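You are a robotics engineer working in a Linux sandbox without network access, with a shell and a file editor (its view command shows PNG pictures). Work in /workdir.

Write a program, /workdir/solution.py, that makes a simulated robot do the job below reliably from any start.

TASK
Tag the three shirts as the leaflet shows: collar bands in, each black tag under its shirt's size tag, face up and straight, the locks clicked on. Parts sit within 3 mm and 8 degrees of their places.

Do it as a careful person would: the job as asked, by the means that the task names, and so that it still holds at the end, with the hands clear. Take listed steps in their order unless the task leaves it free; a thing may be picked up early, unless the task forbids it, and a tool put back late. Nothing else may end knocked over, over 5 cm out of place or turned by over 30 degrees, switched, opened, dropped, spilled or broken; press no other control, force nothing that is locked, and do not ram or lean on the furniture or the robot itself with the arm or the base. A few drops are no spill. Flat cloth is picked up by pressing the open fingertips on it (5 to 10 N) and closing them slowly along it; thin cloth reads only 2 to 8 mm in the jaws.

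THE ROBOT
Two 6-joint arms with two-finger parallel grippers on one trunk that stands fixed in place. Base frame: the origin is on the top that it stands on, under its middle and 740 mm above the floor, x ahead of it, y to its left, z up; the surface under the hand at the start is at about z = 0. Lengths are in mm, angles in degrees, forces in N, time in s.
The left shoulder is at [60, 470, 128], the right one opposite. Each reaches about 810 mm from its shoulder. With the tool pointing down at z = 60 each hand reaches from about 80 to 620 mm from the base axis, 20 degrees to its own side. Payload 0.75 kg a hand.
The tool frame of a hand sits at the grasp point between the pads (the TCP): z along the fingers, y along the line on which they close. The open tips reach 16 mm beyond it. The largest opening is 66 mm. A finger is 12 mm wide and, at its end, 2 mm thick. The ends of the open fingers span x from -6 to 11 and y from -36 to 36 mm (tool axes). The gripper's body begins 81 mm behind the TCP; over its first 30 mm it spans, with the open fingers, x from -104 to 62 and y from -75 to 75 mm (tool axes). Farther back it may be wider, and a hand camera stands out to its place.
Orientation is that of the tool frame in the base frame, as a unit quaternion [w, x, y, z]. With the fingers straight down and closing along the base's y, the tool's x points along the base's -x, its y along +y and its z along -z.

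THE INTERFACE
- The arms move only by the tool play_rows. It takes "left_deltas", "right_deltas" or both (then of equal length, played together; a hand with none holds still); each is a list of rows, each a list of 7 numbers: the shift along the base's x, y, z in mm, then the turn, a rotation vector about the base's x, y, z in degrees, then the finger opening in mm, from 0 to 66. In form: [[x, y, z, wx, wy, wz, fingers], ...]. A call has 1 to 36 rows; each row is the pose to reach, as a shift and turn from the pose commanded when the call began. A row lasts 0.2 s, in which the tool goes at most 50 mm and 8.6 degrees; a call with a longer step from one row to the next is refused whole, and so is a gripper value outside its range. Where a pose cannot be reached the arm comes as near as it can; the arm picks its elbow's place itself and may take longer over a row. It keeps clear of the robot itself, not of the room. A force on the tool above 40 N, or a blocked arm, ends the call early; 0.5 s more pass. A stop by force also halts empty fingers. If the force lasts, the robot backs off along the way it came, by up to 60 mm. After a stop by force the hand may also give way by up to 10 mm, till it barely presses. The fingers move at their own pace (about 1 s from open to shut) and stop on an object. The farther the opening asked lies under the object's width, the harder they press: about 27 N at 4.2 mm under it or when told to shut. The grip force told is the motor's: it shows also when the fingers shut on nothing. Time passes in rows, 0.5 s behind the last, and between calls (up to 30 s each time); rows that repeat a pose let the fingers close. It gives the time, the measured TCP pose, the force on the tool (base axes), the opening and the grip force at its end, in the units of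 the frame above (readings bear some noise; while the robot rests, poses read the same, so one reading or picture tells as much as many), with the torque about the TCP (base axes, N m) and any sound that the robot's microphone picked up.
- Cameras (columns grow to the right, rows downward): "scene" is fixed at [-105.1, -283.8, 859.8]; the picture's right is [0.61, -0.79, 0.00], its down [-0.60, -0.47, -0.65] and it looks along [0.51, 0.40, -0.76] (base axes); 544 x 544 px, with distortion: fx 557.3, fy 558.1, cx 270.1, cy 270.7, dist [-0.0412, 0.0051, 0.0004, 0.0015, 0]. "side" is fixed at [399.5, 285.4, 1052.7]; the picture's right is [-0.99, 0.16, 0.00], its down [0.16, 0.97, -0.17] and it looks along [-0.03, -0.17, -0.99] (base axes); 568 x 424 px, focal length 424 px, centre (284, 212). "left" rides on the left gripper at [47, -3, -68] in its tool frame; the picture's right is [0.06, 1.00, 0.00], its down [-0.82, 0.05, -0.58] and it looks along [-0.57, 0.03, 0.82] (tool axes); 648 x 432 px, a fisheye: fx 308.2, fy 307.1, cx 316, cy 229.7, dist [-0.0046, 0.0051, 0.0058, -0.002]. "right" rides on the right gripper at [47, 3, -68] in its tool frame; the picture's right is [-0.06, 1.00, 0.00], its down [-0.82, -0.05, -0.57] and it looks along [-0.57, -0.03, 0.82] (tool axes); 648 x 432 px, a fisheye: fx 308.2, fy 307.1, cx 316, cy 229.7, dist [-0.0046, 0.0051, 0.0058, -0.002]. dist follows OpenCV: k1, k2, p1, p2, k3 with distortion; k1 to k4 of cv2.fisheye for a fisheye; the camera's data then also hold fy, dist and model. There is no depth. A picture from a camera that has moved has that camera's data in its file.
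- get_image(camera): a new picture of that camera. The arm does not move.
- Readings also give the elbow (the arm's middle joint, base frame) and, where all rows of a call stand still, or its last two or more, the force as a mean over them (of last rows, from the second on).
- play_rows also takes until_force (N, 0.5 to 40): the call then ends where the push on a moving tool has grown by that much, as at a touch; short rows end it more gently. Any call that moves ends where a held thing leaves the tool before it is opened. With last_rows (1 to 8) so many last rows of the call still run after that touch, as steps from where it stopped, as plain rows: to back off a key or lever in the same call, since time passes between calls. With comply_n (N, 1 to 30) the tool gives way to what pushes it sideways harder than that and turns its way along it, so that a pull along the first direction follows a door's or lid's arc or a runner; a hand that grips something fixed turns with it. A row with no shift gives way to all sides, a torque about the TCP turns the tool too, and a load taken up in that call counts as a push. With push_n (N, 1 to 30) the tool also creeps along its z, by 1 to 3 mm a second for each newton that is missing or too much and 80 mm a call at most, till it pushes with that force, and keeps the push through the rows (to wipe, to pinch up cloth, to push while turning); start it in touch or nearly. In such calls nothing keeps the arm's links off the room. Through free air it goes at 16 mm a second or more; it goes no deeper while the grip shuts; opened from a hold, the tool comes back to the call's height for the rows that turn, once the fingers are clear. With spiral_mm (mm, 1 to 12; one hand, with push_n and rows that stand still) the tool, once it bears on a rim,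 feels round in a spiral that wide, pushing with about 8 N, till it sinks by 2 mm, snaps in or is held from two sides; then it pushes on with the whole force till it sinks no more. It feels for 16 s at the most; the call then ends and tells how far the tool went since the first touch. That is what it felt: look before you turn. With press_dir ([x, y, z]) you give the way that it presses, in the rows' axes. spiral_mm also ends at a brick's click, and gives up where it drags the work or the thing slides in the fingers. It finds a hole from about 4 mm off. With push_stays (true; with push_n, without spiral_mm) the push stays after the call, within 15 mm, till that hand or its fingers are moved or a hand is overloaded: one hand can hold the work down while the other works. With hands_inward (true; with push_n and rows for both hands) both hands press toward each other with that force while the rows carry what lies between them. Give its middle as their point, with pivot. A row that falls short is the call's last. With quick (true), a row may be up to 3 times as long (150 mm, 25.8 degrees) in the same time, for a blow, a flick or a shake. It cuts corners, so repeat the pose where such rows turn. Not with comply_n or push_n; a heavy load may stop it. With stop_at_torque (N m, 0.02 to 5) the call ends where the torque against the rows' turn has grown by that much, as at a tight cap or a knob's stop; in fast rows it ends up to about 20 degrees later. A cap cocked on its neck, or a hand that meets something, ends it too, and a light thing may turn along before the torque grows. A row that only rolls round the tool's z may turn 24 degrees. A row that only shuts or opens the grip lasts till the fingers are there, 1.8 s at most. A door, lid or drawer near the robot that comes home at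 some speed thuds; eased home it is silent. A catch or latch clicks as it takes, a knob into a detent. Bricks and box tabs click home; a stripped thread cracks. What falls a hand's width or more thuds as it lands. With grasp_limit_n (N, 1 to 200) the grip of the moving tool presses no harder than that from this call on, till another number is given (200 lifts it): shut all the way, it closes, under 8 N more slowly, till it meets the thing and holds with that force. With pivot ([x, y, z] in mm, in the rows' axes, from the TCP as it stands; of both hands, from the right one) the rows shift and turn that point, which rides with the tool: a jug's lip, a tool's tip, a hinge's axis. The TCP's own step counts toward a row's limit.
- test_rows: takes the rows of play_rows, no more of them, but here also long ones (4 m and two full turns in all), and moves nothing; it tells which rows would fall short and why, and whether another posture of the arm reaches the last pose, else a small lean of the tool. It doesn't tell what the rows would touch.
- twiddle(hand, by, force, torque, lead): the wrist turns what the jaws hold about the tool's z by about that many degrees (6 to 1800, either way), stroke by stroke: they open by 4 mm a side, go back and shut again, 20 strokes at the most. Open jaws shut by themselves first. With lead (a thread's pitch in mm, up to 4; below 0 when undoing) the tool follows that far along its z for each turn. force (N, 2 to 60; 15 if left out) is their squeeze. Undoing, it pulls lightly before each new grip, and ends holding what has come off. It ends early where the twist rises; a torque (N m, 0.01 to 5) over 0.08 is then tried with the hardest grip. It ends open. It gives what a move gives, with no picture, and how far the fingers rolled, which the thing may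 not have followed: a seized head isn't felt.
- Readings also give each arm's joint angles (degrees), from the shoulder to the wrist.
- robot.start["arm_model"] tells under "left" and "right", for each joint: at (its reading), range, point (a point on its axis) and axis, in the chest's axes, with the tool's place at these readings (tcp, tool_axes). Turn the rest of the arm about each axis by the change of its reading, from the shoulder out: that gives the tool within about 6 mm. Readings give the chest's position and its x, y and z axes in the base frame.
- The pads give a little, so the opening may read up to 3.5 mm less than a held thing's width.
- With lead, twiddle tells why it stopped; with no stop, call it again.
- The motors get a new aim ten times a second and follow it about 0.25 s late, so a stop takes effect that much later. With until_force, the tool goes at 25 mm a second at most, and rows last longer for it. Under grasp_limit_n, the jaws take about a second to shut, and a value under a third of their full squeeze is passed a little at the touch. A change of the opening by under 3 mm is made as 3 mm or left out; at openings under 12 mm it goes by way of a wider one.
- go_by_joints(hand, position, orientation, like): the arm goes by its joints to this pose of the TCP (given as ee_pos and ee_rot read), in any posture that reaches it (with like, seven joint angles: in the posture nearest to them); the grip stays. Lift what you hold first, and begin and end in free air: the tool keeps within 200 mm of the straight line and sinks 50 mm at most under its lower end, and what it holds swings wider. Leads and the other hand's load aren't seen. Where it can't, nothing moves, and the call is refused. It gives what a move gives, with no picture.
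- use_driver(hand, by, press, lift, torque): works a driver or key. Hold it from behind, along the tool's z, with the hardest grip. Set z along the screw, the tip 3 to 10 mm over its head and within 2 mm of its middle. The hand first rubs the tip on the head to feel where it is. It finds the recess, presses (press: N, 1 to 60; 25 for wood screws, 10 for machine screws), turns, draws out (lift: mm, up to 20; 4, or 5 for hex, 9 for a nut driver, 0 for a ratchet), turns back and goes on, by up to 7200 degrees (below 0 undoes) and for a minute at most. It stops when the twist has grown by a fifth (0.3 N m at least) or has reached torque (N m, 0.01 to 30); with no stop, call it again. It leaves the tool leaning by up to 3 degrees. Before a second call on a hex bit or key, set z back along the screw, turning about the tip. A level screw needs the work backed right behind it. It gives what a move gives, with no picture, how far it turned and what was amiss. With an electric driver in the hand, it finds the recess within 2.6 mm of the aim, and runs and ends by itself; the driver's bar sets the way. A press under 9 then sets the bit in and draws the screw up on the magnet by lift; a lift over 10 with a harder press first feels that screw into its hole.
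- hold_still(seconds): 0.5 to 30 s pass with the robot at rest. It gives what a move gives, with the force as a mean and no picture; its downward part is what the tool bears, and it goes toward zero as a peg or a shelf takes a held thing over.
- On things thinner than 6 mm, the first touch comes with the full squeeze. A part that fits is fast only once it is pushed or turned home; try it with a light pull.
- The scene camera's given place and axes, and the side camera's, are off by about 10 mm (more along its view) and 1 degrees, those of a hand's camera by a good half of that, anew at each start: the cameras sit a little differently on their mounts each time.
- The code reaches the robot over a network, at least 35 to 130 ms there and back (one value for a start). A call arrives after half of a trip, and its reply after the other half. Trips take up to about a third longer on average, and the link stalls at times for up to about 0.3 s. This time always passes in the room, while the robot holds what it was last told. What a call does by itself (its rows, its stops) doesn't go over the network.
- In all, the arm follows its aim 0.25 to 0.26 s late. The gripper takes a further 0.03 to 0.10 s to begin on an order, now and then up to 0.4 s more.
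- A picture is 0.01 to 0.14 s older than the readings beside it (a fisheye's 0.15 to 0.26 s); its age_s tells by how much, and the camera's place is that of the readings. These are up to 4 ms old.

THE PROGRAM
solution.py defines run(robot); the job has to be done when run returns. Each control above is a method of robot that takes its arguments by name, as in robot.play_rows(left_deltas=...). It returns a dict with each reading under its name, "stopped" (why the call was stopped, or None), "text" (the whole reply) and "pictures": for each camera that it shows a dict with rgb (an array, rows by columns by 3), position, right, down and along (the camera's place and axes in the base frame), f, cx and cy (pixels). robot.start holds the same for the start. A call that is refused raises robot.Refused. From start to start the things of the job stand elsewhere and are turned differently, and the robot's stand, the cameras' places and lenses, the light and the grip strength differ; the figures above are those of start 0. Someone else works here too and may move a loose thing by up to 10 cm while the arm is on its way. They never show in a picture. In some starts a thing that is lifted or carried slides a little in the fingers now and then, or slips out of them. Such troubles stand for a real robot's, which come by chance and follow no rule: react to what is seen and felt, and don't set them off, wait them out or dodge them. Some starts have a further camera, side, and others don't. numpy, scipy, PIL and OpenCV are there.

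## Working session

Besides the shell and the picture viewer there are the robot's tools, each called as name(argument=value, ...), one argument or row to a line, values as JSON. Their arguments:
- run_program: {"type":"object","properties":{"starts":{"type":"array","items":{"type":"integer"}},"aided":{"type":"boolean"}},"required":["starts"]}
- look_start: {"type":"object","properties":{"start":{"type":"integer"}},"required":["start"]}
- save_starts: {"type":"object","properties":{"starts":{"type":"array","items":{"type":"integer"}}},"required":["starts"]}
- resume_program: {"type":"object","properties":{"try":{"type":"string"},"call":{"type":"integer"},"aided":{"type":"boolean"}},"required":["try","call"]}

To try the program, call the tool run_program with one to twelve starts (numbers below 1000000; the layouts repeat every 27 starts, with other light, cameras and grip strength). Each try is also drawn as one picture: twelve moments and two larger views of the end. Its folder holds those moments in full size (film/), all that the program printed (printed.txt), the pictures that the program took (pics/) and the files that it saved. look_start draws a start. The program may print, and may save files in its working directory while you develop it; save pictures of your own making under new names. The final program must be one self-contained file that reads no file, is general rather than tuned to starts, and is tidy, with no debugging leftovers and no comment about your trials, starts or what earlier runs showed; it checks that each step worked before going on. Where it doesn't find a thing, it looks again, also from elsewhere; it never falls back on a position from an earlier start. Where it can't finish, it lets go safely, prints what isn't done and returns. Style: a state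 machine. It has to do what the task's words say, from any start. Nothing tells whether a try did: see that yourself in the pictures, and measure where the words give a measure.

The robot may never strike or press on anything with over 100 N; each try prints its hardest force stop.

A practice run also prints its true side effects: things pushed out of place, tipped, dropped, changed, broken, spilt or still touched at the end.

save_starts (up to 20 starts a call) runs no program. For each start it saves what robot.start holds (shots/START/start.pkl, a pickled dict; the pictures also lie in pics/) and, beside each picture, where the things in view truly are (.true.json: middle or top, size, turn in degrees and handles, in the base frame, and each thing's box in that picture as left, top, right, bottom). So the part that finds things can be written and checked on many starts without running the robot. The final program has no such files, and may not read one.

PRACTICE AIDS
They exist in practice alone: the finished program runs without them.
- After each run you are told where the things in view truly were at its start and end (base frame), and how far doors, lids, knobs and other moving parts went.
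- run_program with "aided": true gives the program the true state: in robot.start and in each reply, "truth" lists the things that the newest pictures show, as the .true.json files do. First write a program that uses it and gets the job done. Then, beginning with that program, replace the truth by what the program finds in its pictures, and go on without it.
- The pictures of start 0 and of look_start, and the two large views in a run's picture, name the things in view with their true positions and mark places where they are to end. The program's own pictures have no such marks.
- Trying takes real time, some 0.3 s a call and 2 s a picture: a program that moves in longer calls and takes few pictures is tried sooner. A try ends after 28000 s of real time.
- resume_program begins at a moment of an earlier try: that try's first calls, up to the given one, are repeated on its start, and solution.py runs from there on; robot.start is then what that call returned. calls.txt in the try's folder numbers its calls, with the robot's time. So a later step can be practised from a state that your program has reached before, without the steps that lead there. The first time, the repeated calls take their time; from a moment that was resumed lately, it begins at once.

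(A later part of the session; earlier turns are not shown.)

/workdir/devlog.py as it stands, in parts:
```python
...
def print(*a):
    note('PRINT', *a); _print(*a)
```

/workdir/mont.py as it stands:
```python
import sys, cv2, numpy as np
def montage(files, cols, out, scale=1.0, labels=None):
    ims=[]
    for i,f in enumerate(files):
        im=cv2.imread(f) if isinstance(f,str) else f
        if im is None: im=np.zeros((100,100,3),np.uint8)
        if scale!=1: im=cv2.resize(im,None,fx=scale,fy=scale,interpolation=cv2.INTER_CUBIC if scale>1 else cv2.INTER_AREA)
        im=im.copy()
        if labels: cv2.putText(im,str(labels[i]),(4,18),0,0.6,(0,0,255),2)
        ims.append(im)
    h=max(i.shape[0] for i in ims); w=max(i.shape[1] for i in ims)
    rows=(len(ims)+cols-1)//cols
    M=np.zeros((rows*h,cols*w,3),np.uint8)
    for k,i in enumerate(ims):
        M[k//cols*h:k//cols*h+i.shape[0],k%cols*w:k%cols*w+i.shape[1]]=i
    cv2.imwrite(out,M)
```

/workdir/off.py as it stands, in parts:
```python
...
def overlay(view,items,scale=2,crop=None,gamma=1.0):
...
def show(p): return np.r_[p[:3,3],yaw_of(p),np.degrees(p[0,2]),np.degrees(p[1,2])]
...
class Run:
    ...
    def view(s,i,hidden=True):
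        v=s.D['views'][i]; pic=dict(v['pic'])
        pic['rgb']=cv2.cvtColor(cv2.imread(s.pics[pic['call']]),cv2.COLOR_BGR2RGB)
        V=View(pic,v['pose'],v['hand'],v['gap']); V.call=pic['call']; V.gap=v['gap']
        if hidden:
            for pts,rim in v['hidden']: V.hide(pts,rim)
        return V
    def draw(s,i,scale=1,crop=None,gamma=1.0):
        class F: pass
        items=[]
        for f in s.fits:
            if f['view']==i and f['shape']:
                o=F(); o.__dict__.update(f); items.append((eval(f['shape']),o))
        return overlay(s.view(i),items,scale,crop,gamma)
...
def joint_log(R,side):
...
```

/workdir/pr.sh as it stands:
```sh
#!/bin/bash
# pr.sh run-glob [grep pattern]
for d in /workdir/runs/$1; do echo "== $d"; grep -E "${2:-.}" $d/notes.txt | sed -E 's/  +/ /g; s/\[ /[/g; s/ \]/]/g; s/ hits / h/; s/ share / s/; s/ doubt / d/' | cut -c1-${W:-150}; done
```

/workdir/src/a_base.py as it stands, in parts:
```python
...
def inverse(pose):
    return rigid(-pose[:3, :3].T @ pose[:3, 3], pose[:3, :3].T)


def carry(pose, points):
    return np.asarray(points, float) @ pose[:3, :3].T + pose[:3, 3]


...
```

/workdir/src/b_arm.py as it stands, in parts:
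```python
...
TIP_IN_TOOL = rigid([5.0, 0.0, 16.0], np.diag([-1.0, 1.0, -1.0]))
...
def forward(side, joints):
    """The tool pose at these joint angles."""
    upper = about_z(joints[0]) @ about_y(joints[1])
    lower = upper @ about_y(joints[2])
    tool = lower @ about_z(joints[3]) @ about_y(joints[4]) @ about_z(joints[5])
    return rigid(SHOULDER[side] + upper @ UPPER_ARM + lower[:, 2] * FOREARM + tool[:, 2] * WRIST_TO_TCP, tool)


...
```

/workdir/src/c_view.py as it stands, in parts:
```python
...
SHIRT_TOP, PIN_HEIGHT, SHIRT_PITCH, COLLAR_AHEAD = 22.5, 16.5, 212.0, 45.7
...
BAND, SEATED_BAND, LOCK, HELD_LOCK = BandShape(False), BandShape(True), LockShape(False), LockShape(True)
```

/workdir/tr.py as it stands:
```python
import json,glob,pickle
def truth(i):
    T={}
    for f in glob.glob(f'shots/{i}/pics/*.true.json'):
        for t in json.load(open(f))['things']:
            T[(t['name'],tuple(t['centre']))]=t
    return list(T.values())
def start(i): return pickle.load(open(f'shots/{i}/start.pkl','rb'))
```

run_program(
  starts=[4,5,6,7,8,9],
  aided=true,
)

```text
start 4: the program ran to its end; ended at 920 s after 599 calls; force stops 0; side effects: none; picture: runs/024_start4/film.png
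truly, at the start (base frame, mm): shirt board middle [291.0, 43.0, 20.0], turned -93.0 degrees; collar band middle [197.0, 456.0, 10.0], turned -117.0 degrees; black hang tag middle [499.0, 336.0, 14.0], turned -90.0 degrees; size six tag middle [500.0, 90.0, 14.0], turned -90.0 degrees; collar band middle [292.0, 471.0, 10.0], turned -105.0 degrees; black hang tag middle [499.0, 172.0, 14.0], turned -90.0 degrees; size four tag middle [502.0, -74.0, 14.0], turned -90.0 degrees; collar band middle [397.0, 432.0, 10.0], turned -113.0 degrees; black hang tag middle [498.0, 8.0, 14.0], turned -90.0 degrees; size eight tag middle [499.0, 254.0, 14.0], turned -90.0 degrees; tag lock middle [519.0, -154.0, 12.0], turned 90.0 degrees; tag lock middle [483.0, -196.0, 12.0], turned 90.0 degrees; tag lock middle [519.0, -238.0, 12.0], turned 90.0 degrees; tag rack middle [501.0, 56.0, 7.0], turned -90.0 degrees; tagging leaflet middle [665.0, 112.0, 133.0], turned -89.0 degrees; eyelet middle [370.0, -425.0, 8.0], turned 90.0 degrees
truly, at the end (base frame, mm): shirt board middle [292.0, 43.0, 20.0], turned -93.0 degrees; collar band middle [375.0, 38.0, 32.0], turned -94.0 degrees; black hang tag middle [303.0, 256.0, 25.0], turned -93.0 degrees; size six tag middle [308.0, 255.0, 25.0], turned -93.0 degrees; collar band middle [385.0, 251.0, 32.0], turned -94.0 degrees; black hang tag middle [291.0, 43.0, 25.0], turned -93.0 degrees; size four tag middle [299.0, 44.0, 25.0], turned -93.0 degrees; collar band middle [363.0, -174.0, 32.0], turned -94.0 degrees; black hang tag middle [279.0, -170.0, 25.0], turned -94.0 degrees; size eight tag middle [284.0, -169.0, 25.0], turned -93.0 degrees; tag lock middle [340.0, 254.0, 35.0], turned 86.0 degrees; tag lock middle [328.0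, 41.0, 35.0], turned 85.0 degrees; tag lock middle [317.0, -172.0, 35.0], turned 88.0 degrees; thumb nut middle [310.0, -425.0, 7.0], turned 90.0 degrees; thumb nut middle [250.0, -425.0, 7.0], turned 90.0 degrees; eyelet middle [370.0, -425.0, 8.0], turned 90.0 degrees
Setback: the collar band is not in the fingers as it should be
Setback: the lock does not sit on shirt 8 as it should
Setback: no lock is in sight and in reach
Setback: no lock is in sight and in reach
Setback: no lock is in sight and in reach
Setback: no lock is in sight and in reach
Setback: no lock is in sight and in reach
Setback: no lock is in sight and in reach
Setback: no lock is in sight and in reach

start 5: the program ran to its end; ended at 694 s after 446 calls; force stops 0; side effects: none; picture: runs/024_start5/film.png
truly, at the start (base frame, mm): shirt board middle [280.0, 66.0, 20.0], turned -96.0 degrees; collar band middle [194.0, 463.0, 10.0], turned -108.0 degrees; black hang tag middle [517.0, 361.0, 14.0], turned -91.0 degrees; size six tag middle [516.0, 115.0, 14.0], turned -91.0 degrees; collar band middle [306.0, 505.0, 10.0], turned -89.0 degrees; black hang tag middle [515.0, 197.0, 14.0], turned -91.0 degrees; size four tag middle [517.0, -49.0, 14.0], turned -91.0 degrees; collar band middle [450.0, 482.0, 10.0], turned -74.0 degrees; black hang tag middle [513.0, 33.0, 14.0], turned -91.0 degrees; size eight tag middle [516.0, 279.0, 14.0], turned -91.0 degrees; tag lock middle [533.0, -129.0, 12.0], turned 89.0 degrees; tag lock middle [496.0, -171.0, 12.0], turned 89.0 degrees; tag lock middle [532.0, -213.0, 12.0], turned 89.0 degrees; tag rack middle [517.0, 81.0, 7.0], turned -91.0 degrees; tagging leaflet middle [688.0, 109.0, 133.0], turned -92.0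 degrees; thumb nut middle [310.0, -425.0, 7.0], turned 90.0 degrees
truly, at the end (base frame, mm): shirt board middle [280.0, 66.0, 20.0], turned -96.0 degrees; collar band middle [340.0, -153.0, 32.0], turned -97.0 degrees; black hang tag middle [303.0, 278.0, 25.0], turned -96.0 degrees; size six tag middle [516.0, 115.0, 14.0], turned -91.0 degrees; collar band middle [384.0, 270.0, 32.0], turned -96.0 degrees; black hang tag middle [464.0, 172.0, 10.0], turned -91.0 degrees; size four tag middle [517.0, -49.0, 14.0], turned -91.0 degrees; collar band middle [363.0, 57.0, 32.0], turned -96.0 degrees; black hang tag middle [257.0, -146.0, 25.0], turned -96.0 degrees; size eight tag middle [516.0, 279.0, 14.0], turned -91.0 degrees; tag lock middle [533.0, -129.0, 12.0], turned 89.0 degrees; tag lock middle [496.0, -171.0, 12.0], turned 89.0 degrees; tag lock middle [532.0, -213.0, 12.0], turned 89.0 degrees; thumb nut middle [310.0, -425.0, 7.0], turned 90.0 degrees; thumb nut middle [250.0, -425.0, 7.0], turned 90.0 degrees; eyelet middle [370.0, -425.0, 8.0], turned 90.0 degrees
Setback: the left arm was stopped: stopped in row 6 (left hand): the held thing left the tool; the commanded pose is now the measured one
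Setback: no black tag is in sight and in reach
Setback: no black tag is in sight and in reach
Setback: no black tag is in sight and in reach
Setback: no black tag is in sight and in reach
Setback: no black tag is in sight and in reach
Setback: no black tag is in sight and in reach
Setback: no black tag is in sight and in reach
Setback: no black tag is in sight and in reach

start 6: the program ran to its end; ended at 510 s after 337 calls; force stops 0; side effects: none; picture: runs/024_start6/film.png
truly, at the start (base frame, mm): shirt board middle [287.0, 75.0, 20.0], turned -87.0 degrees; collar band middle [214.0, 479.0, 10.0], turned -73.0 degrees; black hang tag middle [499.0, 350.0, 14.0], turned -90.0 degrees; size six tag middle [501.0, 104.0, 14.0], turned -90.0 degrees; collar band middle [317.0, 478.0, 10.0], turned -115.0 degrees; black hang tag middle [499.0, 186.0, 14.0], turned -90.0 degrees; size four tag middle [503.0, -60.0, 14.0], turned -90.0 degrees; collar band middle [417.0, 487.0, 10.0], turned -103.0 degrees; black hang tag middle [499.0, 22.0, 14.0], turned -90.0 degrees; size eight tag middle [499.0, 268.0, 14.0], turned -90.0 degrees; tag lock middle [520.0, -140.0, 12.0], turned 90.0 degrees; tag lock middle [484.0, -182.0, 12.0], turned 90.0 degrees; tag lock middle [520.0, -224.0, 12.0], turned 90.0 degrees; tag rack middle [502.0, 70.0, 7.0], turned -90.0 degrees; tagging leaflet middle [662.0, 149.0, 133.0], turned -89.0 degrees; eyelet middle [370.0, -425.0, 8.0], turned 90.0 degrees
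truly, at the end (base frame, mm): shirt board middle [287.0, 75.0, 20.0], turned -87.0 degrees; collar band middle [369.0, 80.0, 32.0], turned -87.0 degrees; black hang tag middle [273.0, 289.0, 25.0], turned -87.0 degrees; size six tag middle [501.0, 105.0, 14.0], turned -90.0 degrees; collar band middle [357.0, 292.0, 32.0], turned -86.0 degrees; black hang tag middle [288.0, 74.0, 25.0], turned -85.0 degrees; size four tag middle [295.0, 74.0, 25.0], turned -86.0 degrees; collar band middle [382.0, -133.0, 32.0], turned -87.0 degrees; black hang tag middle [299.0, -139.0, 25.0], turned -87.0 degrees; size eight tag middle [304.0, -138.0, 25.0], turned -87.0 degrees; tag lock middle [520.0, -140.0, 12.0], turned 90.0 degrees; tag lock middle [484.0, -182.0, 12.0], turned 90.0 degrees; tag lock middle [520.0, -224.0, 12.0], turned 90.0 degrees; tag rack middle [502.0, 70.0, 7.0], turned -90.0 degrees; tagging leaflet middle [662.0, 149.0, 133.0], turned -89.0 degrees
Setback: the collar band is not where it was
Setback: the right arm cannot reach [489.  22.  22.]
Setback: the left arm was stopped: stopped in row 7 (left hand): the held thing left the tool; the commanded pose is now the measured one
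Setback: the right arm was stopped: stopped in row 8 (right hand): the held thing left the tool; the commanded pose is now the measured one
Setback: row 1 steps farther than a row can; nothing moved
Setback: row 1 steps farther than a row can; nothing moved
Setback: row 1 steps farther than a row can; nothing moved
Setback: row 1 steps farther than a row can; nothing moved
Setback: row 1 steps farther than a row can; nothing moved
Setback: row 1 steps farther than a row can; nothing moved
Setback: row 1 steps farther than a row can; nothing moved

start 7: the program ran to its end; ended at 865 s after 579 calls; force stops 1, the hardest at 40 N; side effects: none; picture: runs/024_start7/film.png
truly, at the start (base frame, mm): shirt board middle [267.0, 82.0, 20.0], turned -95.0 degrees; collar band middle [230.0, 497.0, 10.0], turned -106.0 degrees; black hang tag middle [488.0, 364.0, 14.0], turned -89.0 degrees; size six tag middle [492.0, 118.0, 14.0], turned -89.0 degrees; collar band middle [311.0, 468.0, 10.0], turned -94.0 degrees; black hang tag middle [489.0, 200.0, 14.0], turned -89.0 degrees; size four tag middle [495.0, -46.0, 14.0], turned -89.0 degrees; collar band middle [417.0, 478.0, 10.0], turned -63.0 degrees; black hang tag middle [491.0, 36.0, 14.0], turned -89.0 degrees; size eight tag middle [489.0, 282.0, 14.0], turned -89.0 degrees; tag lock middle [513.0, -126.0, 12.0], turned 91.0 degrees; tag lock middle [477.0, -169.0, 12.0], turned 91.0 degrees; tag lock middle [514.0, -210.0, 12.0], turned 91.0 degrees; tag rack middle [493.0, 84.0, 7.0], turned -89.0 degrees; thumb nut middle [310.0, -425.0, 7.0], turned 90.0 degrees; eyelet middle [370.0, -425.0, 8.0], turned 90.0 degrees
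truly, at the end (base frame, mm): shirt board middle [269.0, 86.0, 20.0], turned -95.0 degrees; collar band middle [371.0, 291.0, 32.0], turned -95.0 degrees; black hang tag middle [288.0, 299.0, 25.0], turned -95.0 degrees; size six tag middle [294.0, 298.0, 25.0], turned -95.0 degrees; collar band middle [334.0, -133.0, 32.0], turned -95.0 degrees; black hang tag middle [269.0, 85.0, 25.0], turned -94.0 degrees; size four tag middle [279.0, 85.0, 25.0], turned -93.0 degrees; collar band middle [353.0, 78.0, 32.0], turned -95.0 degrees; black hang tag middle [251.0, -125.0, 25.0], turned -95.0 degrees; size eight tag middle [255.0, -127.0, 25.0], turned -95.0 degrees; tag lock middle [325.0, 295.0, 35.0], turned 85.0 degrees; tag lock middle [306.0, 83.0, 37.0], turned 153.0 degrees; tag lock middle [514.0, -209.0, 12.0], turned 91.0 degrees; thumb nut middle [310.0, -425.0, 7.0], turned 90.0 degrees; thumb nut middle [250.0, -425.0, 7.0], turned 90.0 degrees; eyelet middle [370.0, -425.0, 8.0], turned 90.0 degrees
Setback: the lock did not click
Setback: the lock did not click
Setback: the lock did not click
Setback: the right arm was stopped: stopped in row 3 (right hand): the force on the tool passed its limit at 40 N (the readings are from after the stop); the commanded pose is now the measured one
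Setback: the lock did not click
Setback: the lock did not click
Setback: the lock did not click
Setback: the lock did not click

start 8: the program ran to its end; ended at 926 s after 613 calls; force stops 2, the hardest at 41 N; side effects: none; picture: runs/024_start8/film.png
truly, at the start (base frame, mm): shirt board middle [290.0, 27.0, 20.0], turned -93.0 degrees; collar band middle [193.0, 462.0, 10.0], turned -105.0 degrees; black hang tag middle [518.0, 396.0, 14.0], turned -92.0 degrees; size six tag middle [512.0, 150.0, 14.0], turned -92.0 degrees; collar band middle [315.0, 428.0, 10.0], turned -114.0 degrees; black hang tag middle [513.0, 232.0, 14.0], turned -92.0 degrees; size four tag middle [509.0, -14.0, 14.0], turned -92.0 degrees; collar band middle [401.0, 480.0, 10.0], turned -84.0 degrees; black hang tag middle [507.0, 68.0, 14.0], turned -92.0 degrees; size eight tag middle [515.0, 314.0, 14.0], turned -92.0 degrees; tag lock middle [523.0, -94.0, 12.0], turned 88.0 degrees; tag lock middle [486.0, -135.0, 12.0], turned 88.0 degrees; tag lock middle [521.0, -178.0, 12.0], turned 88.0 degrees; tag rack middle [512.0, 116.0, 7.0], turned -92.0 degrees; tagging leaflet middle [689.0, 152.0, 133.0], turned -89.0 degrees; thumb nut middle [310.0, -425.0, 7.0], turned 90.0 degrees
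truly, at the end (base frame, mm): shirt board middle [292.0, 30.0, 20.0], turned -93.0 degrees; collar band middle [375.0, 24.0, 32.0], turned -95.0 degrees; black hang tag middle [305.0, 244.0, 25.0], turned -93.0 degrees; size six tag middle [312.0, 243.0, 25.0], turned -93.0 degrees; collar band middle [363.0, -187.0, 32.0], turned -94.0 degrees; black hang tag middle [292.0, 31.0, 25.0], turned -96.0 degrees; size four tag middle [301.0, 31.0, 25.0], turned -98.0 degrees; collar band middle [388.0, 238.0, 32.0], turned -93.0 degrees; black hang tag middle [279.0, -182.0, 25.0], turned -94.0 degrees; size eight tag middle [284.0, -182.0, 25.0], turned -93.0 degrees; tag lock middle [341.0, 241.0, 35.0], turned 73.0 degrees; tag lock middle [312.0, 29.0, 33.0], turned 72.0 degrees; tag lock middle [521.0, -178.0, 12.0], turned 88.0 degrees; thumb nut middle [310.0, -425.0, 7.0], turned 90.0 degrees; thumb nut middle [250.0, -425.0, 7.0], turned 90.0 degrees; eyelet middle [370.0, -425.0, 8.0], turned 90.0 degrees
Setback: the lock did not click
Setback: the lock did not click
Setback: the lock did not click
Setback: the right arm was stopped: stopped in row 3 (right hand): the force on the tool passed its limit at 40 N (the readings are from after the stop); the commanded pose is now the measured one
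Setback: the right arm was stopped: stopped in row 2 (right hand): the force on the tool passed its limit at 41 N (the readings are from after the stop); the commanded pose is now the measured one
Setback: the lock did not click
Setback: the lock did not click
Setback: the lock did not click

start 9: the program ran to its end; ended at 772 s after 486 calls; force stops 0; side effects: none; picture: runs/024_start9/film.png
truly, at the start (base frame, mm): shirt board middle [265.0, 51.0, 20.0], turned -88.0 degrees; collar band middle [196.0, 497.0, 10.0], turned -90.0 degrees; black hang tag middle [487.0, 374.0, 14.0], turned -90.0 degrees; size six tag middle [490.0, 128.0, 14.0], turned -90.0 degrees; collar band middle [293.0, 480.0, 10.0], turned -99.0 degrees; black hang tag middle [488.0, 210.0, 14.0], turned -90.0 degrees; size four tag middle [493.0, -36.0, 14.0], turned -90.0 degrees; collar band middle [374.0, 439.0, 10.0], turned -93.0 degrees; black hang tag middle [489.0, 46.0, 14.0], turned -90.0 degrees; size eight tag middle [487.0, 292.0, 14.0], turned -90.0 degrees; tag lock middle [511.0, -116.0, 12.0], turned 90.0 degrees; tag lock middle [475.0, -158.0, 12.0], turned 90.0 degrees; tag lock middle [511.0, -200.0, 12.0], turned 90.0 degrees; tag rack middle [492.0, 94.0, 7.0], turned -90.0 degrees; thumb nut middle [250.0, -425.0, 7.0], turned 90.0 degrees; thumb nut middle [310.0, -425.0, 7.0], turned 90.0 degrees
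truly, at the end (base frame, mm): shirt board middle [265.0, 51.0, 20.0], turned -88.0 degrees; collar band middle [341.0, 267.0, 32.0], turned -89.0 degrees; black hang tag middle [258.0, 263.0, 25.0], turned -88.0 degrees; size six tag middle [263.0, 264.0, 25.0], turned -88.0 degrees; collar band middle [348.0, 52.0, 32.0], turned -88.0 degrees; black hang tag middle [264.0, 51.0, 25.0], turned -88.0 degrees; size four tag middle [494.0, -18.0, 13.0], turned -90.0 degrees; collar band middle [355.0, -160.0, 32.0], turned -88.0 degrees; black hang tag middle [271.0, -161.0, 25.0], turned -88.0 degrees; size eight tag middle [275.0, -162.0, 25.0], turned -88.0 degrees; tag lock middle [511.0, -116.0, 12.0], turned 90.0 degrees; tag lock middle [475.0, -158.0, 12.0], turned 90.0 degrees; tag lock middle [511.0, -200.0, 12.0], turned 90.0 degrees; thumb nut middle [310.0, -425.0, 7.0], turned 90.0 degrees; thumb nut middle [250.0, -425.0, 7.0], turned 90.0 degrees; eyelet middle [370.0, -425.0, 8.0], turned 90.0 degrees
Setback: the fingers missed the size 4 tag
Setback: no size 4 tag is in sight and in reach
Setback: no size 4 tag is in sight and in reach
Setback: no size 4 tag is in sight and in reach
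Setback: no size 4 tag is in sight and in reach
Setback: no size 4 tag is in sight and in reach
Setback: no size 4 tag is in sight and in reach
Setback: no size 4 tag is in sight and in reach
```

```bash
cd /workdir; for s in 5 6 9; do W=170 ./pr.sh "024_start$s" '.' | grep -v 'filter' | grep -B7 -A1 -m3 -E 'PRINT Setback: the' | grep -v 'spot'; done | cut -c1-210
```

```text
c177 v92 shirt 8 h97 s0.98 d0.26/0.31 [0.5 0.2 0.6 -0. -0.2 -0.2]
c177 v93 check black tag h63 s0.91 d0.41/0.89 [-0.5 -1. -0.2 -0.2 -0.1 0.3] [([257.0, -146.0, 25.0], -96.0, 0)]
c177 v93 choose black tag left grip [-37. 0. -4. -0. -16. 0.] turn -0 -> 4 [0. 0. 3. -0.] final True
c181 v94 part black tag h78 s0.95 d0.22/0.73 [2.4 1.9 -0.3 -0.2 -0.1 0.3]
c183 v95 part black tag h80 s0.98 d0.12/0.48 [-0.3 0. 0.2 -0. 0. -0.1]
c185 v95 gap 54.7
c187 v96 held black tag h66 s0.94 d0.12/0.39 [0.6 0.4 1.7 0.4 -0.1 0.1]
c189 v96 PRINT Setback: the left arm was stopped: stopped in row 6 (left hand): the held thing left the tool; the commanded pose is now the measured one
c193 v98 lost [426.8 129.4 88.4 -3.2 0.3 -0.] [('black hang tag', [517.0, 361.0, 14.0], -91.0, 0), ('black hang tag', [464.0, 172.0, 10.0], -91.0, 12), ('black hang tag',
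c72 v64 held collar band h64 s0.98 d0.73/1.11 [0.2 -0.1 -0. 0.4 -0.1 0.3]
c72 v64 shirt 8 h88 s0.96 d0.49/0.47 [0.1 0.4 -0. -0.1 0.1 0.]
c72 v64 band [-0. -1.4 5.9 0.4 -0.2 0.4]
c78 v65 shirt 8 h153 s1.00 d0.24/0.22 [-0.5 0.1 -0.3 0.2 -0.3 -0.3]
c78 v66 check collar band h109 s0.94 d0.61/1.67 [-0.1 0.2 0.5 0.1 -0.1 0.1] [([382.0, -133.0, 32.0], -87.0, 0)]
c78 v66 choose collar band left grip [0. 32. -6. -0. 0. 0.] turn -0 -> 6 [46. 0. 20. -0.] final True
c81 v67 part collar band h18 s0.13 d3.48/2.39 [-17.1 -9. 10. 12.8 -0.8 0.1]
c81 v67 PRINT Setback: the collar band is not where it was
c84 v69 lost [216.7 478.1 20. 18.4 0. 0.] [('collar band', [258.0, 451.0, 10.0], -74.0, 0), ('collar band', [317.0, 478.0, 10.0], -115.0, 0), ('collar band', [382.0, -133
--
c130 v85 held collar band h54 s0.98 d0.90/1.14 [0.1 -0. -0.2 -0.3 -0.1 0.2]
c130 v85 shirt 4 h72 s0.97 d0.61/0.71 [-0.3 -0. 0.3 0.1 0.2 -0.]
c130 v85 band [0.4 -0.7 5. -0.6 -0.1 0.3]
c136 v86 shirt 4 h149 s0.99 d0.21/0.20 [-0.7 -0.4 -0.6 -0. -0.8 0.4]
c136 v87 check collar band h111 s0.96 d0.48/1.59 [-0.2 -0.2 0.4 -0.3 -0.1 0.3] [([369.0, 80.0, 32.0], -87.0, 0)]
c136 v87 choose black tag right grip [-59. 0. -4. -0. -26. 0.] turn -0 -> 8 [0. 0. 3. -0.] final True
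c140 v88 part black tag h68 s0.83 d0.49/0.79 [10.4 1.1 -1.4 0.1 1.3 0.3]
c140 v88 PRINT Setback: the right arm cannot reach [489. 22. 22.]
c143 v90 lost [547.7 22.3 13.1 0.2 1.3 0.3] [('black hang tag', [499.0, 350.0, 14.0], -90.0, 0), ('black hang tag', [499.0, 186.0, 14.0], -90.0, 0), ('black hang tag', [4
--
c276 v128 shirt 8 h97 s1.00 d0.27/0.23 [0. -0.8 0.4 -0.2 -0.2 -0.2]
c276 v129 check size 8 tag h99 s0.93 d0.28/0.72 [0.8 -0.9 0.5 0. 0.4 0.4] [([304.0, -138.0, 25.0], -87.0, 0)]
c276 v129 choose size 6 tag left grip [-31. 0. -4. -0. -16. 0.] turn -0 -> 6 [0. 0. 4. -0.] final True
c280 v130 part size 6 tag h106 s1.00 d0.25/0.76 [0.6 1.8 0.7 -0.3 0.2 0.4]
c282 v131 part size 6 tag h105 s0.99 d0.14/0.48 [-0.2 0.2 -0.3 -0.1 -0.1 -0.]
c284 v131 gap 54.5
c286 v132 held size 6 tag h84 s0.93 d0.13/0.39 [0. 0.3 2.2 0.1 0.3 0.3]
c287 v132 PRINT Setback: the left arm was stopped: stopped in row 7 (left hand): the held thing left the tool; the commanded pose is now the measured one
c291 v134 lost [532.9 106.8 91.9 -0.5 0.3 0.5] [('size six tag', [501.0, 105.0, 14.0], -90.0, 0), ('size four tag', [503.0, -60.0, 14.0], -90.0, 0), ('size eight tag', [3
c284 v125 hole [-0.1 -0.1 12.1 0.3 0.3 -0.2]
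c289 v126 shirt 6 h104 s0.99 d0.22/0.27 [0.1 -1. -0.2 0. -0.1 -0.1]
c289 v127 check size 6 tag h103 s0.97 d0.23/0.79 [-0. 0.4 -0.5 0.3 -0.2 0.3] [([263.0, 264.0, 25.0], -88.0, 0)]
c289 v127 choose size 4 tag right grip [-29. 0. -4. -0. -21. 0.] turn -0 -> 4 [0. 0. 4. -0.] final True
c293 v128 part size 4 tag h106 s1.00 d0.26/0.66 [-1. 0.3 -0.6 0.3 0.3 0.4]
c295 v129 part size 4 tag h104 s0.98 d0.18/0.39 [0.1 1. -0.5 0.1 0.1 -0.1]
c299 v129 gap 17.8
c299 v129 PRINT Setback: the fingers missed the size 4 tag
c303 v131 lost [522.8 -35.2 20.8 0.5 -0. -0.2] [('size six tag', [263.0, 264.0, 25.0], -88.0, 0), ('size four tag', [494.0, -18.0, 13.0], -90.0, 15), ('size eight tag', [
```

```bash
cd /workdir && W=200 ./pr.sh "024_start6" '.' | grep -v 'filter' | sed -n '/^c287/,$p' | grep -v 'spot' | head -24 | cut -c1-170; cat > t.py <<'E'
from off import *
A,B,C=Run('024_start5'),Run('024_start6'),Run('024_start9')
ims=[A.draw(96),A.draw(97),A.draw(98),B.draw(132),B.draw(133),B.draw(134),C.draw(129),C.draw(130),C.draw(131)]
montage(ims,3,'v/a.png',0.7,['5 v96','5 v97','5 v98','6 v132','6 v133','6 v134','9 v129','9 v130','9 v131'])
E
python3 t.py
```

```text
c287 v132 PRINT Setback: the left arm was stopped: stopped in row 7 (left hand): the held thing left the tool; the commanded pose is now the measured one
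c291 v134 lost [532.9 106.8 91.9 -0.5 0.3 0.5] [('size six tag', [501.0, 105.0, 14.0], -90.0, 0), ('size four tag', [503.0, -60.0, 14.0], -90.0, 0), ('size eight tag', [3
c293 v136 choose size 4 tag right grip [-29. 0. -4. -0. -21. 0.] turn -0 -> 4 [0. 0. 4. -0.] final True
c297 v137 part size 4 tag h106 s1.00 d0.24/0.58 [-0.2 1.1 -0.1 -0.1 0.4 0.3]
c299 v138 part size 4 tag h98 s0.92 d0.20/0.34 [0.2 0.6 -0.1 0.2 -0.2 0.]
c305 v138 gap 54.7
c307 v139 held size 4 tag h70 s0.82 d0.25/0.29 [0. 0.6 0.1 -0.1 -0.1 0.1]
c311 v140 held size 4 tag h68 s0.80 d0.28/0.31 [0. 0. 0.1 -0. -0.2 0.]
c311 v140 shirt 4 h62 s0.94 d0.51/0.54 [-0.3 -0.7 0.1 0.5 0.2 -0.2]
c312 v140 PRINT Setback: the right arm was stopped: stopped in row 8 (right hand): the held thing left the tool; the commanded pose is now the measured one
c316 v142 lost [322.8 77.5 41. 3.9 0.4 0.2] [('size six tag', [501.0, 105.0, 14.0], -90.0, 0), ('size four tag', [295.0, 74.0, 25.0], -86.0, 0), ('size eight tag', [304.0
c325 v150 PRINT Setback: row 1 steps farther than a row can; nothing moved
c326 v151 PRINT Setback: row 1 steps farther than a row can; nothing moved
c327 v152 PRINT Setback: row 1 steps farther than a row can; nothing moved
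c328 v153 PRINT Setback: row 1 steps farther than a row can; nothing moved
c329 v154 PRINT Setback: row 1 steps farther than a row can; nothing moved
c330 v155 PRINT Setback: row 1 steps farther than a row can; nothing moved
c330 v155 PRINT Setback: row 1 steps farther than a row can; nothing moved
```

View /workdir/v/a.png

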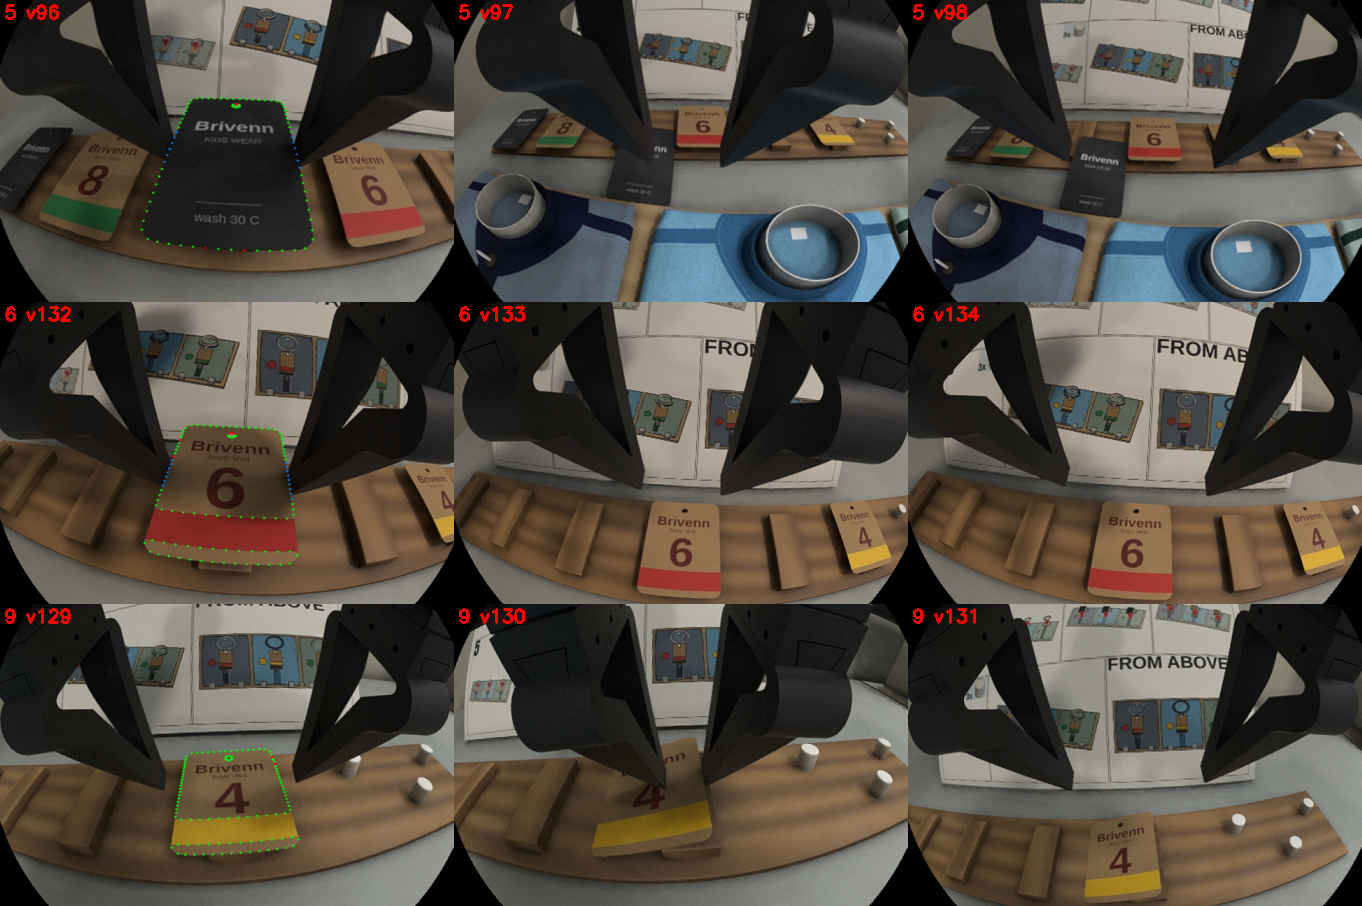

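```bash
cd /workdir && for s in 7 8; do W=130 ./pr.sh "024_start$s" '.' | grep -v 'filter' | grep -B22 -m1 -E 'did not click' | grep -vE 'spot|press (3|9|15|21|27) '; done | cut -c1-130; cat > t.py <<'E'
from off import *
R=Run('024_start6')
for i in range(316,326):
    n,kw,r=R.D['calls'][i]
    if n=='play_rows':
        k=[k for k in kw if 'deltas' in k][0]; print(i+1,k,len(kw[k]),np.round(kw[k][0]),np.round(kw[k][-1]),r[k[:-7]+'_ee_pos'],r['text'][:0])
E
python3 t.py; sed -n '324,328p' runs/024_start6/calls.txt | cut -c1-250
```

```text
c366 v150 choose lock right grip [0. 0. -9. -0. -16. 0.] turn -0 -> 4 [0. 0. 20. 40.] final True
c370 v151 part lock h47 s0.94 d1.26/0.47 [2.9 2.8 -2.4 -0. -0. 0.]
c372 v152 part lock h45 s0.90 d0.70/0.45 [0.9 0.3 -0.8 -0. -0. 0.1]
c375 v152 gap 12.3
c377 v153 held lock h16 s0.84 d0.79/1.93 [-0.4 -0. 1.6 0. 0.2 0.]
c380 v154 held lock h18 s1.00 d0.78/1.92 [0.4 0.1 -0.6 0. -0.1 -0.]
c380 v154 shirt 4 h95 s0.92 d0.34/0.20 [0.5 -1.4 0.7 -0.1 -0.3 -0.1]
c382 v155 held lock h17 s0.94 d0.79/1.93 [-0.5 -0. 0.7 0. 0.2 0.]
c382 v155 shirt 4 h59 s0.94 d0.30/0.51 [0.1 0.4 -0.4 -0.1 0.1 0.3]
c385 v156 held lock h18 s1.00 d0.76/1.92 [-0. 0. -0. -0. -0.1 0.]
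c386 v156 press 0 [0.7 0.3 19.7 39.8 -0.1 -0.2] [1.3 2.9 4.5] 
c388 v156 press 6 [1. 1.2 19.5 40. -0.4 -0.4] [-0.1 0.8 12.7] 
c390 v156 press 12 [1. 1.3 19.4 40.1 -0.6 -0.5] [1.6 5.9 19.2] 
c392 v156 press 18 [1.2 1.5 19.2 39.9 -0.4 -0.9] [-0.7 2.4 22.8] 
c394 v156 press 24 [1.8 2. 17.7 39.9 -0.8 -1.2] [-1.6 -4. 23.4] 
c396 v156 press 30 [2.8 2.7 15.8 40. -1. -1.7] [-0.7 -1.6 27.5] 
c397 v156 press 33 [2.8 2.8 15.8 40. -1. -1.7] [-2. -6. 29.] 
c398 v156 PRINT Setback: the lock did not click
c393 v152 choose lock right grip [0. 0. -9. -0. -16. 0.] turn -0 -> 4 [0. 0. 20. -0.] final True
c397 v153 part lock h46 s0.92 d1.23/0.48 [0.9 -1.5 -1.4 0. -0. -0.]
c399 v154 part lock h46 s0.92 d0.71/0.46 [0.5 0.2 0.5 0. -0.1 -0.]
c402 v154 gap 12.2
c404 v155 held lock h18 s1.00 d0.81/1.95 [0.4 0.6 0.4 -0. 0.1 -0.]
c407 v156 held lock h16 s0.89 d0.80/1.95 [-0.1 0.1 0.2 -0. 0.1 -0.]
c407 v156 shirt 4 h81 s1.00 d0.27/0.25 [-0.1 0.2 0.7 0.2 0.2 0.1]
c409 v157 held lock h17 s0.94 d0.83/1.95 [-0.2 0.1 0.2 0. 0.1 0.]
c409 v157 shirt 4 h85 s0.98 d0.19/0.20 [0.2 0.3 0.3 0. 0. -0.1]
c412 v158 held lock h18 s1.00 d0.81/1.94 [-0.3 0. 0.4 0. 0.1 0.]
c413 v158 press 0 [0.5 2.2 28.6 0.2 -0.4 -0.6] [3.4 12.9 18.1] 
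c415 v158 press 6 [1.1 3. 28.6 0.2 -0.8 -1.2] [1.7 9.5 21.3] 
c417 v158 press 12 [2. 4.4 27.9 0.2 -1.1 -1.6] [1.5 4.8 21.] 
c419 v158 press 18 [3.9 4.1 23.2 -0.1 -1.2 -1.6] [1.4 3.3 20.4] 
c421 v158 press 24 [4.8 3.9 14.7 0. -1.3 -1.5] [0.3 -3.3 20.9] 
c423 v158 press 30 [5. 3.8 14.6 0.2 -1.6 -1.9] [-3.2 -6.6 25.3] 
c424 v158 press 33 [5.3 3.8 14.6 0.2 -1.7 -1.9] [-3.7 -10.4 25.] 
c425 v158 PRINT Setback: the lock did not click
317 right_deltas 7 [ 3.  3. 18.  2. -1. -0. 66.] [ -7. -42.  61.  -1.  16.  -2.  66.] [287.7, 33.8, 210.1] 
319 right_deltas 8 [-1.  0. 36.  3. -2. -0. 66.] [-27.  24. -47.  -5. -14. -16.  66.] [287.9, 33.1, 225.7] 
321 right_deltas 11 [10. -6. 31.  3.  4.  4. 66.] [138. -21.  -5.  -0.  -8.  25.  66.] [286.5, 31.1, 236.2] 
323 right_deltas 17 [-24.   4.  28.   3.   5.  -4.  66.] [-103. -328.   43.   -0.   22.  -10.   66.] [283.5, 31.3, 236.0] 
324 left_deltas 13 [ 4. -2.  8. -1. -1.  0. 66.] [ -57. -271.  -43.    1.  -14.  -13.   66.] [242.5, 127.2, 152.4] 
324 508.9 s play_rows
325 509.0 s get_image
326 509.4 s get_image
327 509.6 s get_image
328 509.7 s get_image
```

```bash
cd /workdir && cat > t.py <<'E'
from off import *
R=Run('024_start6')
for i in (311,313,316,318,322):
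    n,kw,r=R.D['calls'][i]; print(i+1,r['text'][:230].replace('\n',' | '),r.get('right_joint angles'))
R=Run('024_start8'); S=Run('024_start4')
def crop(R,i,fitname='LOCK'):
    f=[f for f in R.fits if f['view']==i and 'LOCK' in (f['shape'] or '')][-1]
    V=R.view(i); items=[(HELD_LOCK,f['pose'])]
    g=[g for g in R.fits if g['view']==i and 'SHIRT' in (g['shape'] or '')]
    if g: items.append((np.array([[0,0,z] for z in (0,8,PIN_HEIGHT)]),g[-1]['pose']))
    return overlay(V,items,4,(carry(f['pose'],[0,0,-16]),(440,520)),0.7)
montage([crop(R,i) for i in (156,157,158)],3,'v/a.png',1,['156','157','158'])
for i in range(408,414):
    n,kw,r=R.D['calls'][i]
    if n=='play_rows': print(i+1,len(kw['right_deltas']),r['right_ee_pos'],r['right_contact_force'])
E
python3 t.py
```

```text
312 time_s: 495.8 | left_ee_pos: [298.3, 391.2, 199.2] | left_ee_rot: [0.031, 0.016, 0.998, -0.044] | left_contact_force: [2.4, -2.1, 2.8] | left_mean force: [9.54, -3.59, 3.21] | left_torque: [0.21, 0.27, 0.01] | left_finger_gap: 65.5 | left_grip_ [72.6, 49.4, 0.0, 47.9, -18.7, 77.0, 74.1]
314 time_s: 497.9 | left_ee_pos: [298.4, 391.2, 199.2] | left_ee_rot: [0.031, 0.016, 0.998, -0.044] | left_contact_force: [2.7, -1.4, 2.9] | left_mean force: [2.83, -1.52, 3.27] | left_torque: [0.2, 0.3, 0.0] | left_finger_gap: 65.5 | left_grip_for [72.6, 49.4, 0.0, 47.5, -18.5, 77.5, 74.0]
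317 time_s: 502.4 | left_ee_pos: [298.4, 391.2, 199.2] | left_ee_rot: [0.031, 0.016, 0.998, -0.044] | left_contact_force: [2.5, -1.1, 3.0] | left_mean force: [2.22, -1.3, 3.18] | left_torque: [0.15, 0.27, 0.02] | left_finger_gap: 65.5 | left_grip_f [66.7, 46.9, 0.0, 19.7, -3.0, 108.3, 67.3]
319 time_s: 503.6 | left_ee_pos: [298.4, 391.2, 199.2] | left_ee_rot: [0.031, 0.016, 0.998, -0.044] | left_contact_force: [2.3, -1.5, 2.8] | left_torque: [0.15, 0.28, 0.03] | left_finger_gap: 65.5 | left_grip_force: 0.1 | left_joint angles: [15.0,  [66.7, 46.8, 0.0, 16.8, -3.1, 109.5, 67.5]
323 time_s: 505.7 | left_ee_pos: [298.4, 391.2, 199.2] | left_ee_rot: [0.031, 0.016, 0.998, -0.044] | left_contact_force: [2.9, -1.2, 2.8] | left_torque: [0.14, 0.28, 0.0] | left_finger_gap: 65.5 | left_grip_force: 0.0 | left_joint angles: [15.0, - [66.6, 47.7, 0.0, 12.7, -2.0, 112.1, 67.8]
410 5 [331.3, 22.3, 61.2] [-8.4, -19.7, -1.0]
411 12 [332.0, 23.7, 56.0] [4.0, 14.7, 16.0]
413 4 [332.1, 23.7, 55.9] [3.4, 12.9, 18.1]
414 4 [332.4, 24.1, 55.8] [1.2, 6.6, 16.6]
```

View /workdir/v/a.png

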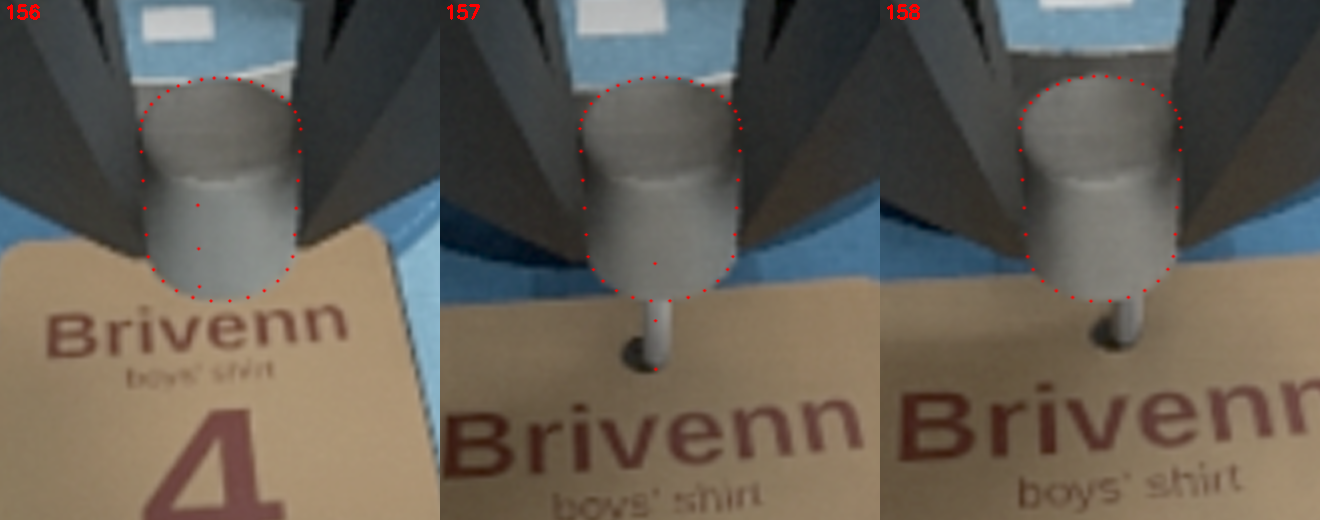

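```bash
cd /workdir && cat > t.py <<'E'
from off import *
R=Run('024_start6')
for e in joint_log(R,'right'):
    if 'cmd' in e and 308<=e['call']<=323: print(e['call'],len(e['cmd']),'cmd',e['cmd'][-1].round(1),'q',e['q'].round(1),e['tool'][:3,3].round(0),'aim',forward('right',np.radians(e['cmd'][-1]))[:3,3].round(0))
for i in (311,316):
    t=R.D['calls'][i][2]['text']; print([l[:200] for l in t.split('\n') if not l.startswith(('left_','right_','chest','time'))])
R=Run('024_start5')
for e in joint_log(R,'left'):
    if 'cmd' in e and 186<=e['call']<=200: print(e['call'],len(e['cmd']),'cmd-q',(e['cmd'][-1]-e['q']).round(1),e['tool'][:3,3].round(0),'aim',forward('left',np.radians(e['cmd'][-1]))[:3,3].round(0))
E
python3 t.py
```

```text
308 7 cmd [ 47.3  41.8  45.5 -14.9  75.7  51.5] q [ 47.3  46.   44.6 -15.2  76.4  52. ] [506. -62. 102.] aim [505. -61. 141.]
309 12 cmd [ 74.2  46.5  42.3 -19.4  84.2  74.2] q [ 73.9  47.7  42.1 -18.9  84.6  73.9] [283.  71.  98.] aim [282.  73. 111.]
310 6 cmd [ 74.3  43.7  46.3 -19.6  80.7  75.5] q [ 74.   47.7  45.  -18.9  81.6  75.1] [282.  72.  84.] aim [282.  73. 118.]
312 8 cmd [ 72.5  48.   48.7 -19.1  76.4  74.4] q [ 72.6  49.2  48.2 -18.8  76.8  74.3] [295.  70.  52.] aim [296.  70.  62.]
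314 3 cmd [ 72.6  49.2  48.2 -18.8  76.8  74.3] q [ 72.6  49.3  47.5 -18.5  77.5  74.1] [294.  70.  54.] aim [295.  70.  52.]
315 9 cmd [ 72.7  44.6  39.9 -18.   85.   70.9] q [ 72.5  47.6  37.3 -18.1  86.3  70.8] [296.  74. 126.] aim [294.  72. 141.]
317 7 cmd [ 66.7  42.7  29.4  -2.8 103.2  67.2] q [ 66.7  46.7  20.   -3.  108.1  67.3] [288.  34. 210.] aim [286.  30. 202.]
319 8 cmd [ 75.6  48.7  29.3 -18.9 101.7  88.5] q [ 66.7  47.   16.3  -3.2 109.7  67.5] [288.  33. 226.] aim [260.  54. 155.]
321 11 cmd [ 62.9  42.9  43.1 -21.4  77.9  56.3] q [ 66.7  47.2  13.8  -3.1 111.2  67.2] [286.  31. 236.] aim [398.  33. 150.]
323 17 cmd [ 37.6 -15.2 113.1  -1.4  77.3  39.9] q [ 66.7  47.5  13.2  -2.  111.8  68. ] [284.  31. 236.] aim [ 295. -295.  193.]
["right joints allow a turn about the tool's z of: [100.0, -250.0]", 'stopped in row 8 (right hand): the held thing left the tool; the commanded pose is now the measured one']
["right joints allow a turn about the tool's z of: [100.0, -240.0]"]
186 9 cmd-q [ 0.  -2.6 -0.7  0.   0.1  0.2] [513. 198.  52.] aim [518. 196.  80.]
188 7 cmd-q [ 0.  -2.4 -1.3 -0.2  0.5  0.5] [512. 200. 101.] aim [516. 196. 130.]
189 12 cmd-q [-17.6  -1.2   0.4   2.3   3.3 -15.3] [390. 134. 101.] aim [276.  64. 108.]
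191 3 cmd-q [ 0.   0.  -0.1 -0.   0.2  0. ] [390. 134. 101.] aim [390. 134. 101.]
192 5 cmd-q [-0.  -1.3 -0.5 -0.2  0.2  0.3] [392. 133. 112.] aim [393. 131. 125.]
194 6 cmd-q [ 0.2  0.8 -0.6 -0.2  0.4  0.3] [410. 132. 177.] aim [411. 132. 173.]
196 8 cmd-q [-0.1 -1.3  0.9 -0.2 -0.4 -0.1] [398. 191. 155.] aim [395. 193. 159.]
198 11 cmd-q [ 0.   0.1  0.6  0.5 -0.1  0.2] [299. 399. 193.] aim [298. 401. 189.]
```

```bash
cd /workdir && cat > t.py <<'E'
from off import *
R=Run('024_start9')
f=[f for f in R.fits if f['view']==129][-1]; v=R.D['views'][129]
L=joint_log(R,'right'); q0=[e for e in L if e['call']==294][0]['q']
from scipy.optimize import least_squares
dq=least_squares(lambda d:(forward('right',np.radians(q0)+d)@TIP_IN_TOOL-v['hand'])[:3].ravel()*np.tile([100,100,100,1],3),np.zeros(6)).x
for e in L:
    if 'cmd' in e and 292<=e['call']<=299: print(e['call'],len(e['cmd']),show(inverse(f['pose'])@forward('right',np.radians(e['q'])+dq)@TIP_IN_TOOL).round(1),e['r']['right_contact_force'],e['r']['right_finger_gap'],e['q'].round(0))
print([ (t['name'],t['size']) for t in tr.truth(9) if 'tag' in t['name']][:8:2], [ (t['name'],t['size']) for t in tr.truth(9) if 'rack' in t['name'] or 'board' in t['name']])
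E
python3 t.py; W=150 ./pr.sh 024_start4 . | grep -v filter | grep -B3 -m2 PRINT
```

```text
292 6 [-29.2  -0.7  54.5  -0.3 -21.8  -0.1] [4.6, 5.7, 5.3] 65.7 [ 50.  47.  46. -15.  74.  53.]
294 8 [-29.3   0.3   8.6   0.2 -21.7  -0.4] [3.5, 5.1, 4.5] 65.7 [ 50.  49.  51. -15.  66.  55.]
296 7 [-29.6  -0.1  -7.8  -0.1 -21.3   0.4] [7.8, 9.3, 4.1] 65.5 [ 50.  50.  51. -16.  66.  56.]
297 5 [-29.5  -0.7  -5.3   0.  -21.3   0.2] [5.4, 6.3, -5.4] 65.7 [ 50.  50.  52. -16.  66.  56.]
298 5 [-29.4  -0.2  -4.8  -0.1 -21.3   0.1] [-2.0, -3.0, -7.6] 65.7 [ 50.  50.  51. -16.  66.  56.]
299 3 [-28.    0.7   2.4  -0.1 -21.7  -0.4] [-3.5, -5.3, -5.9] 17.8 [ 50.  49.  51. -16.  66.  56.]
[('black hang tag', [55.0, 90.0, 1.0]), ('black hang tag', [55.0, 90.0, 1.0]), ('black hang tag', [55.0, 90.0, 1.0]), ('tag lock', [13.0, 13.0, 14.0])] [('shirt board', [650.0, 250.0, 39.0]), ('tag rack', [640.0, 90.0, 14.0])]
c82 v62 part collar band h90 s0.84 d0.30/0.55 [-0.3 -0.5 -0.3 -0. -0. 0.3]
c85 v62 gap 3.0
c87 v63 held collar band h55 s0.71 d0.70/1.21 [0.7 0.6 0.6 0.8 -0.1 0.3]
c87 v63 PRINT Setback: the collar band is not in the fingers as it should be
--
c409 v158 press 12 [1.9 0.4 17.2 0.1 -0.5 -0.3] [-4.6 -5.6 24.5] snap
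c415 v159 shirt 8 h99 s0.98 d0.28/0.32 [0.1 0.1 0.5 0.1 -0.2 -0.]
c415 v160 check lock h44 s0.88 d1.22/0.48 [2. -0.2 -1.9 -0. -0. 0.] [([317.0, -172.0, 35.0], 88.0, 0)]
c415 v160 PRINT Setback: the lock does not sit on shirt 8 as it should
```

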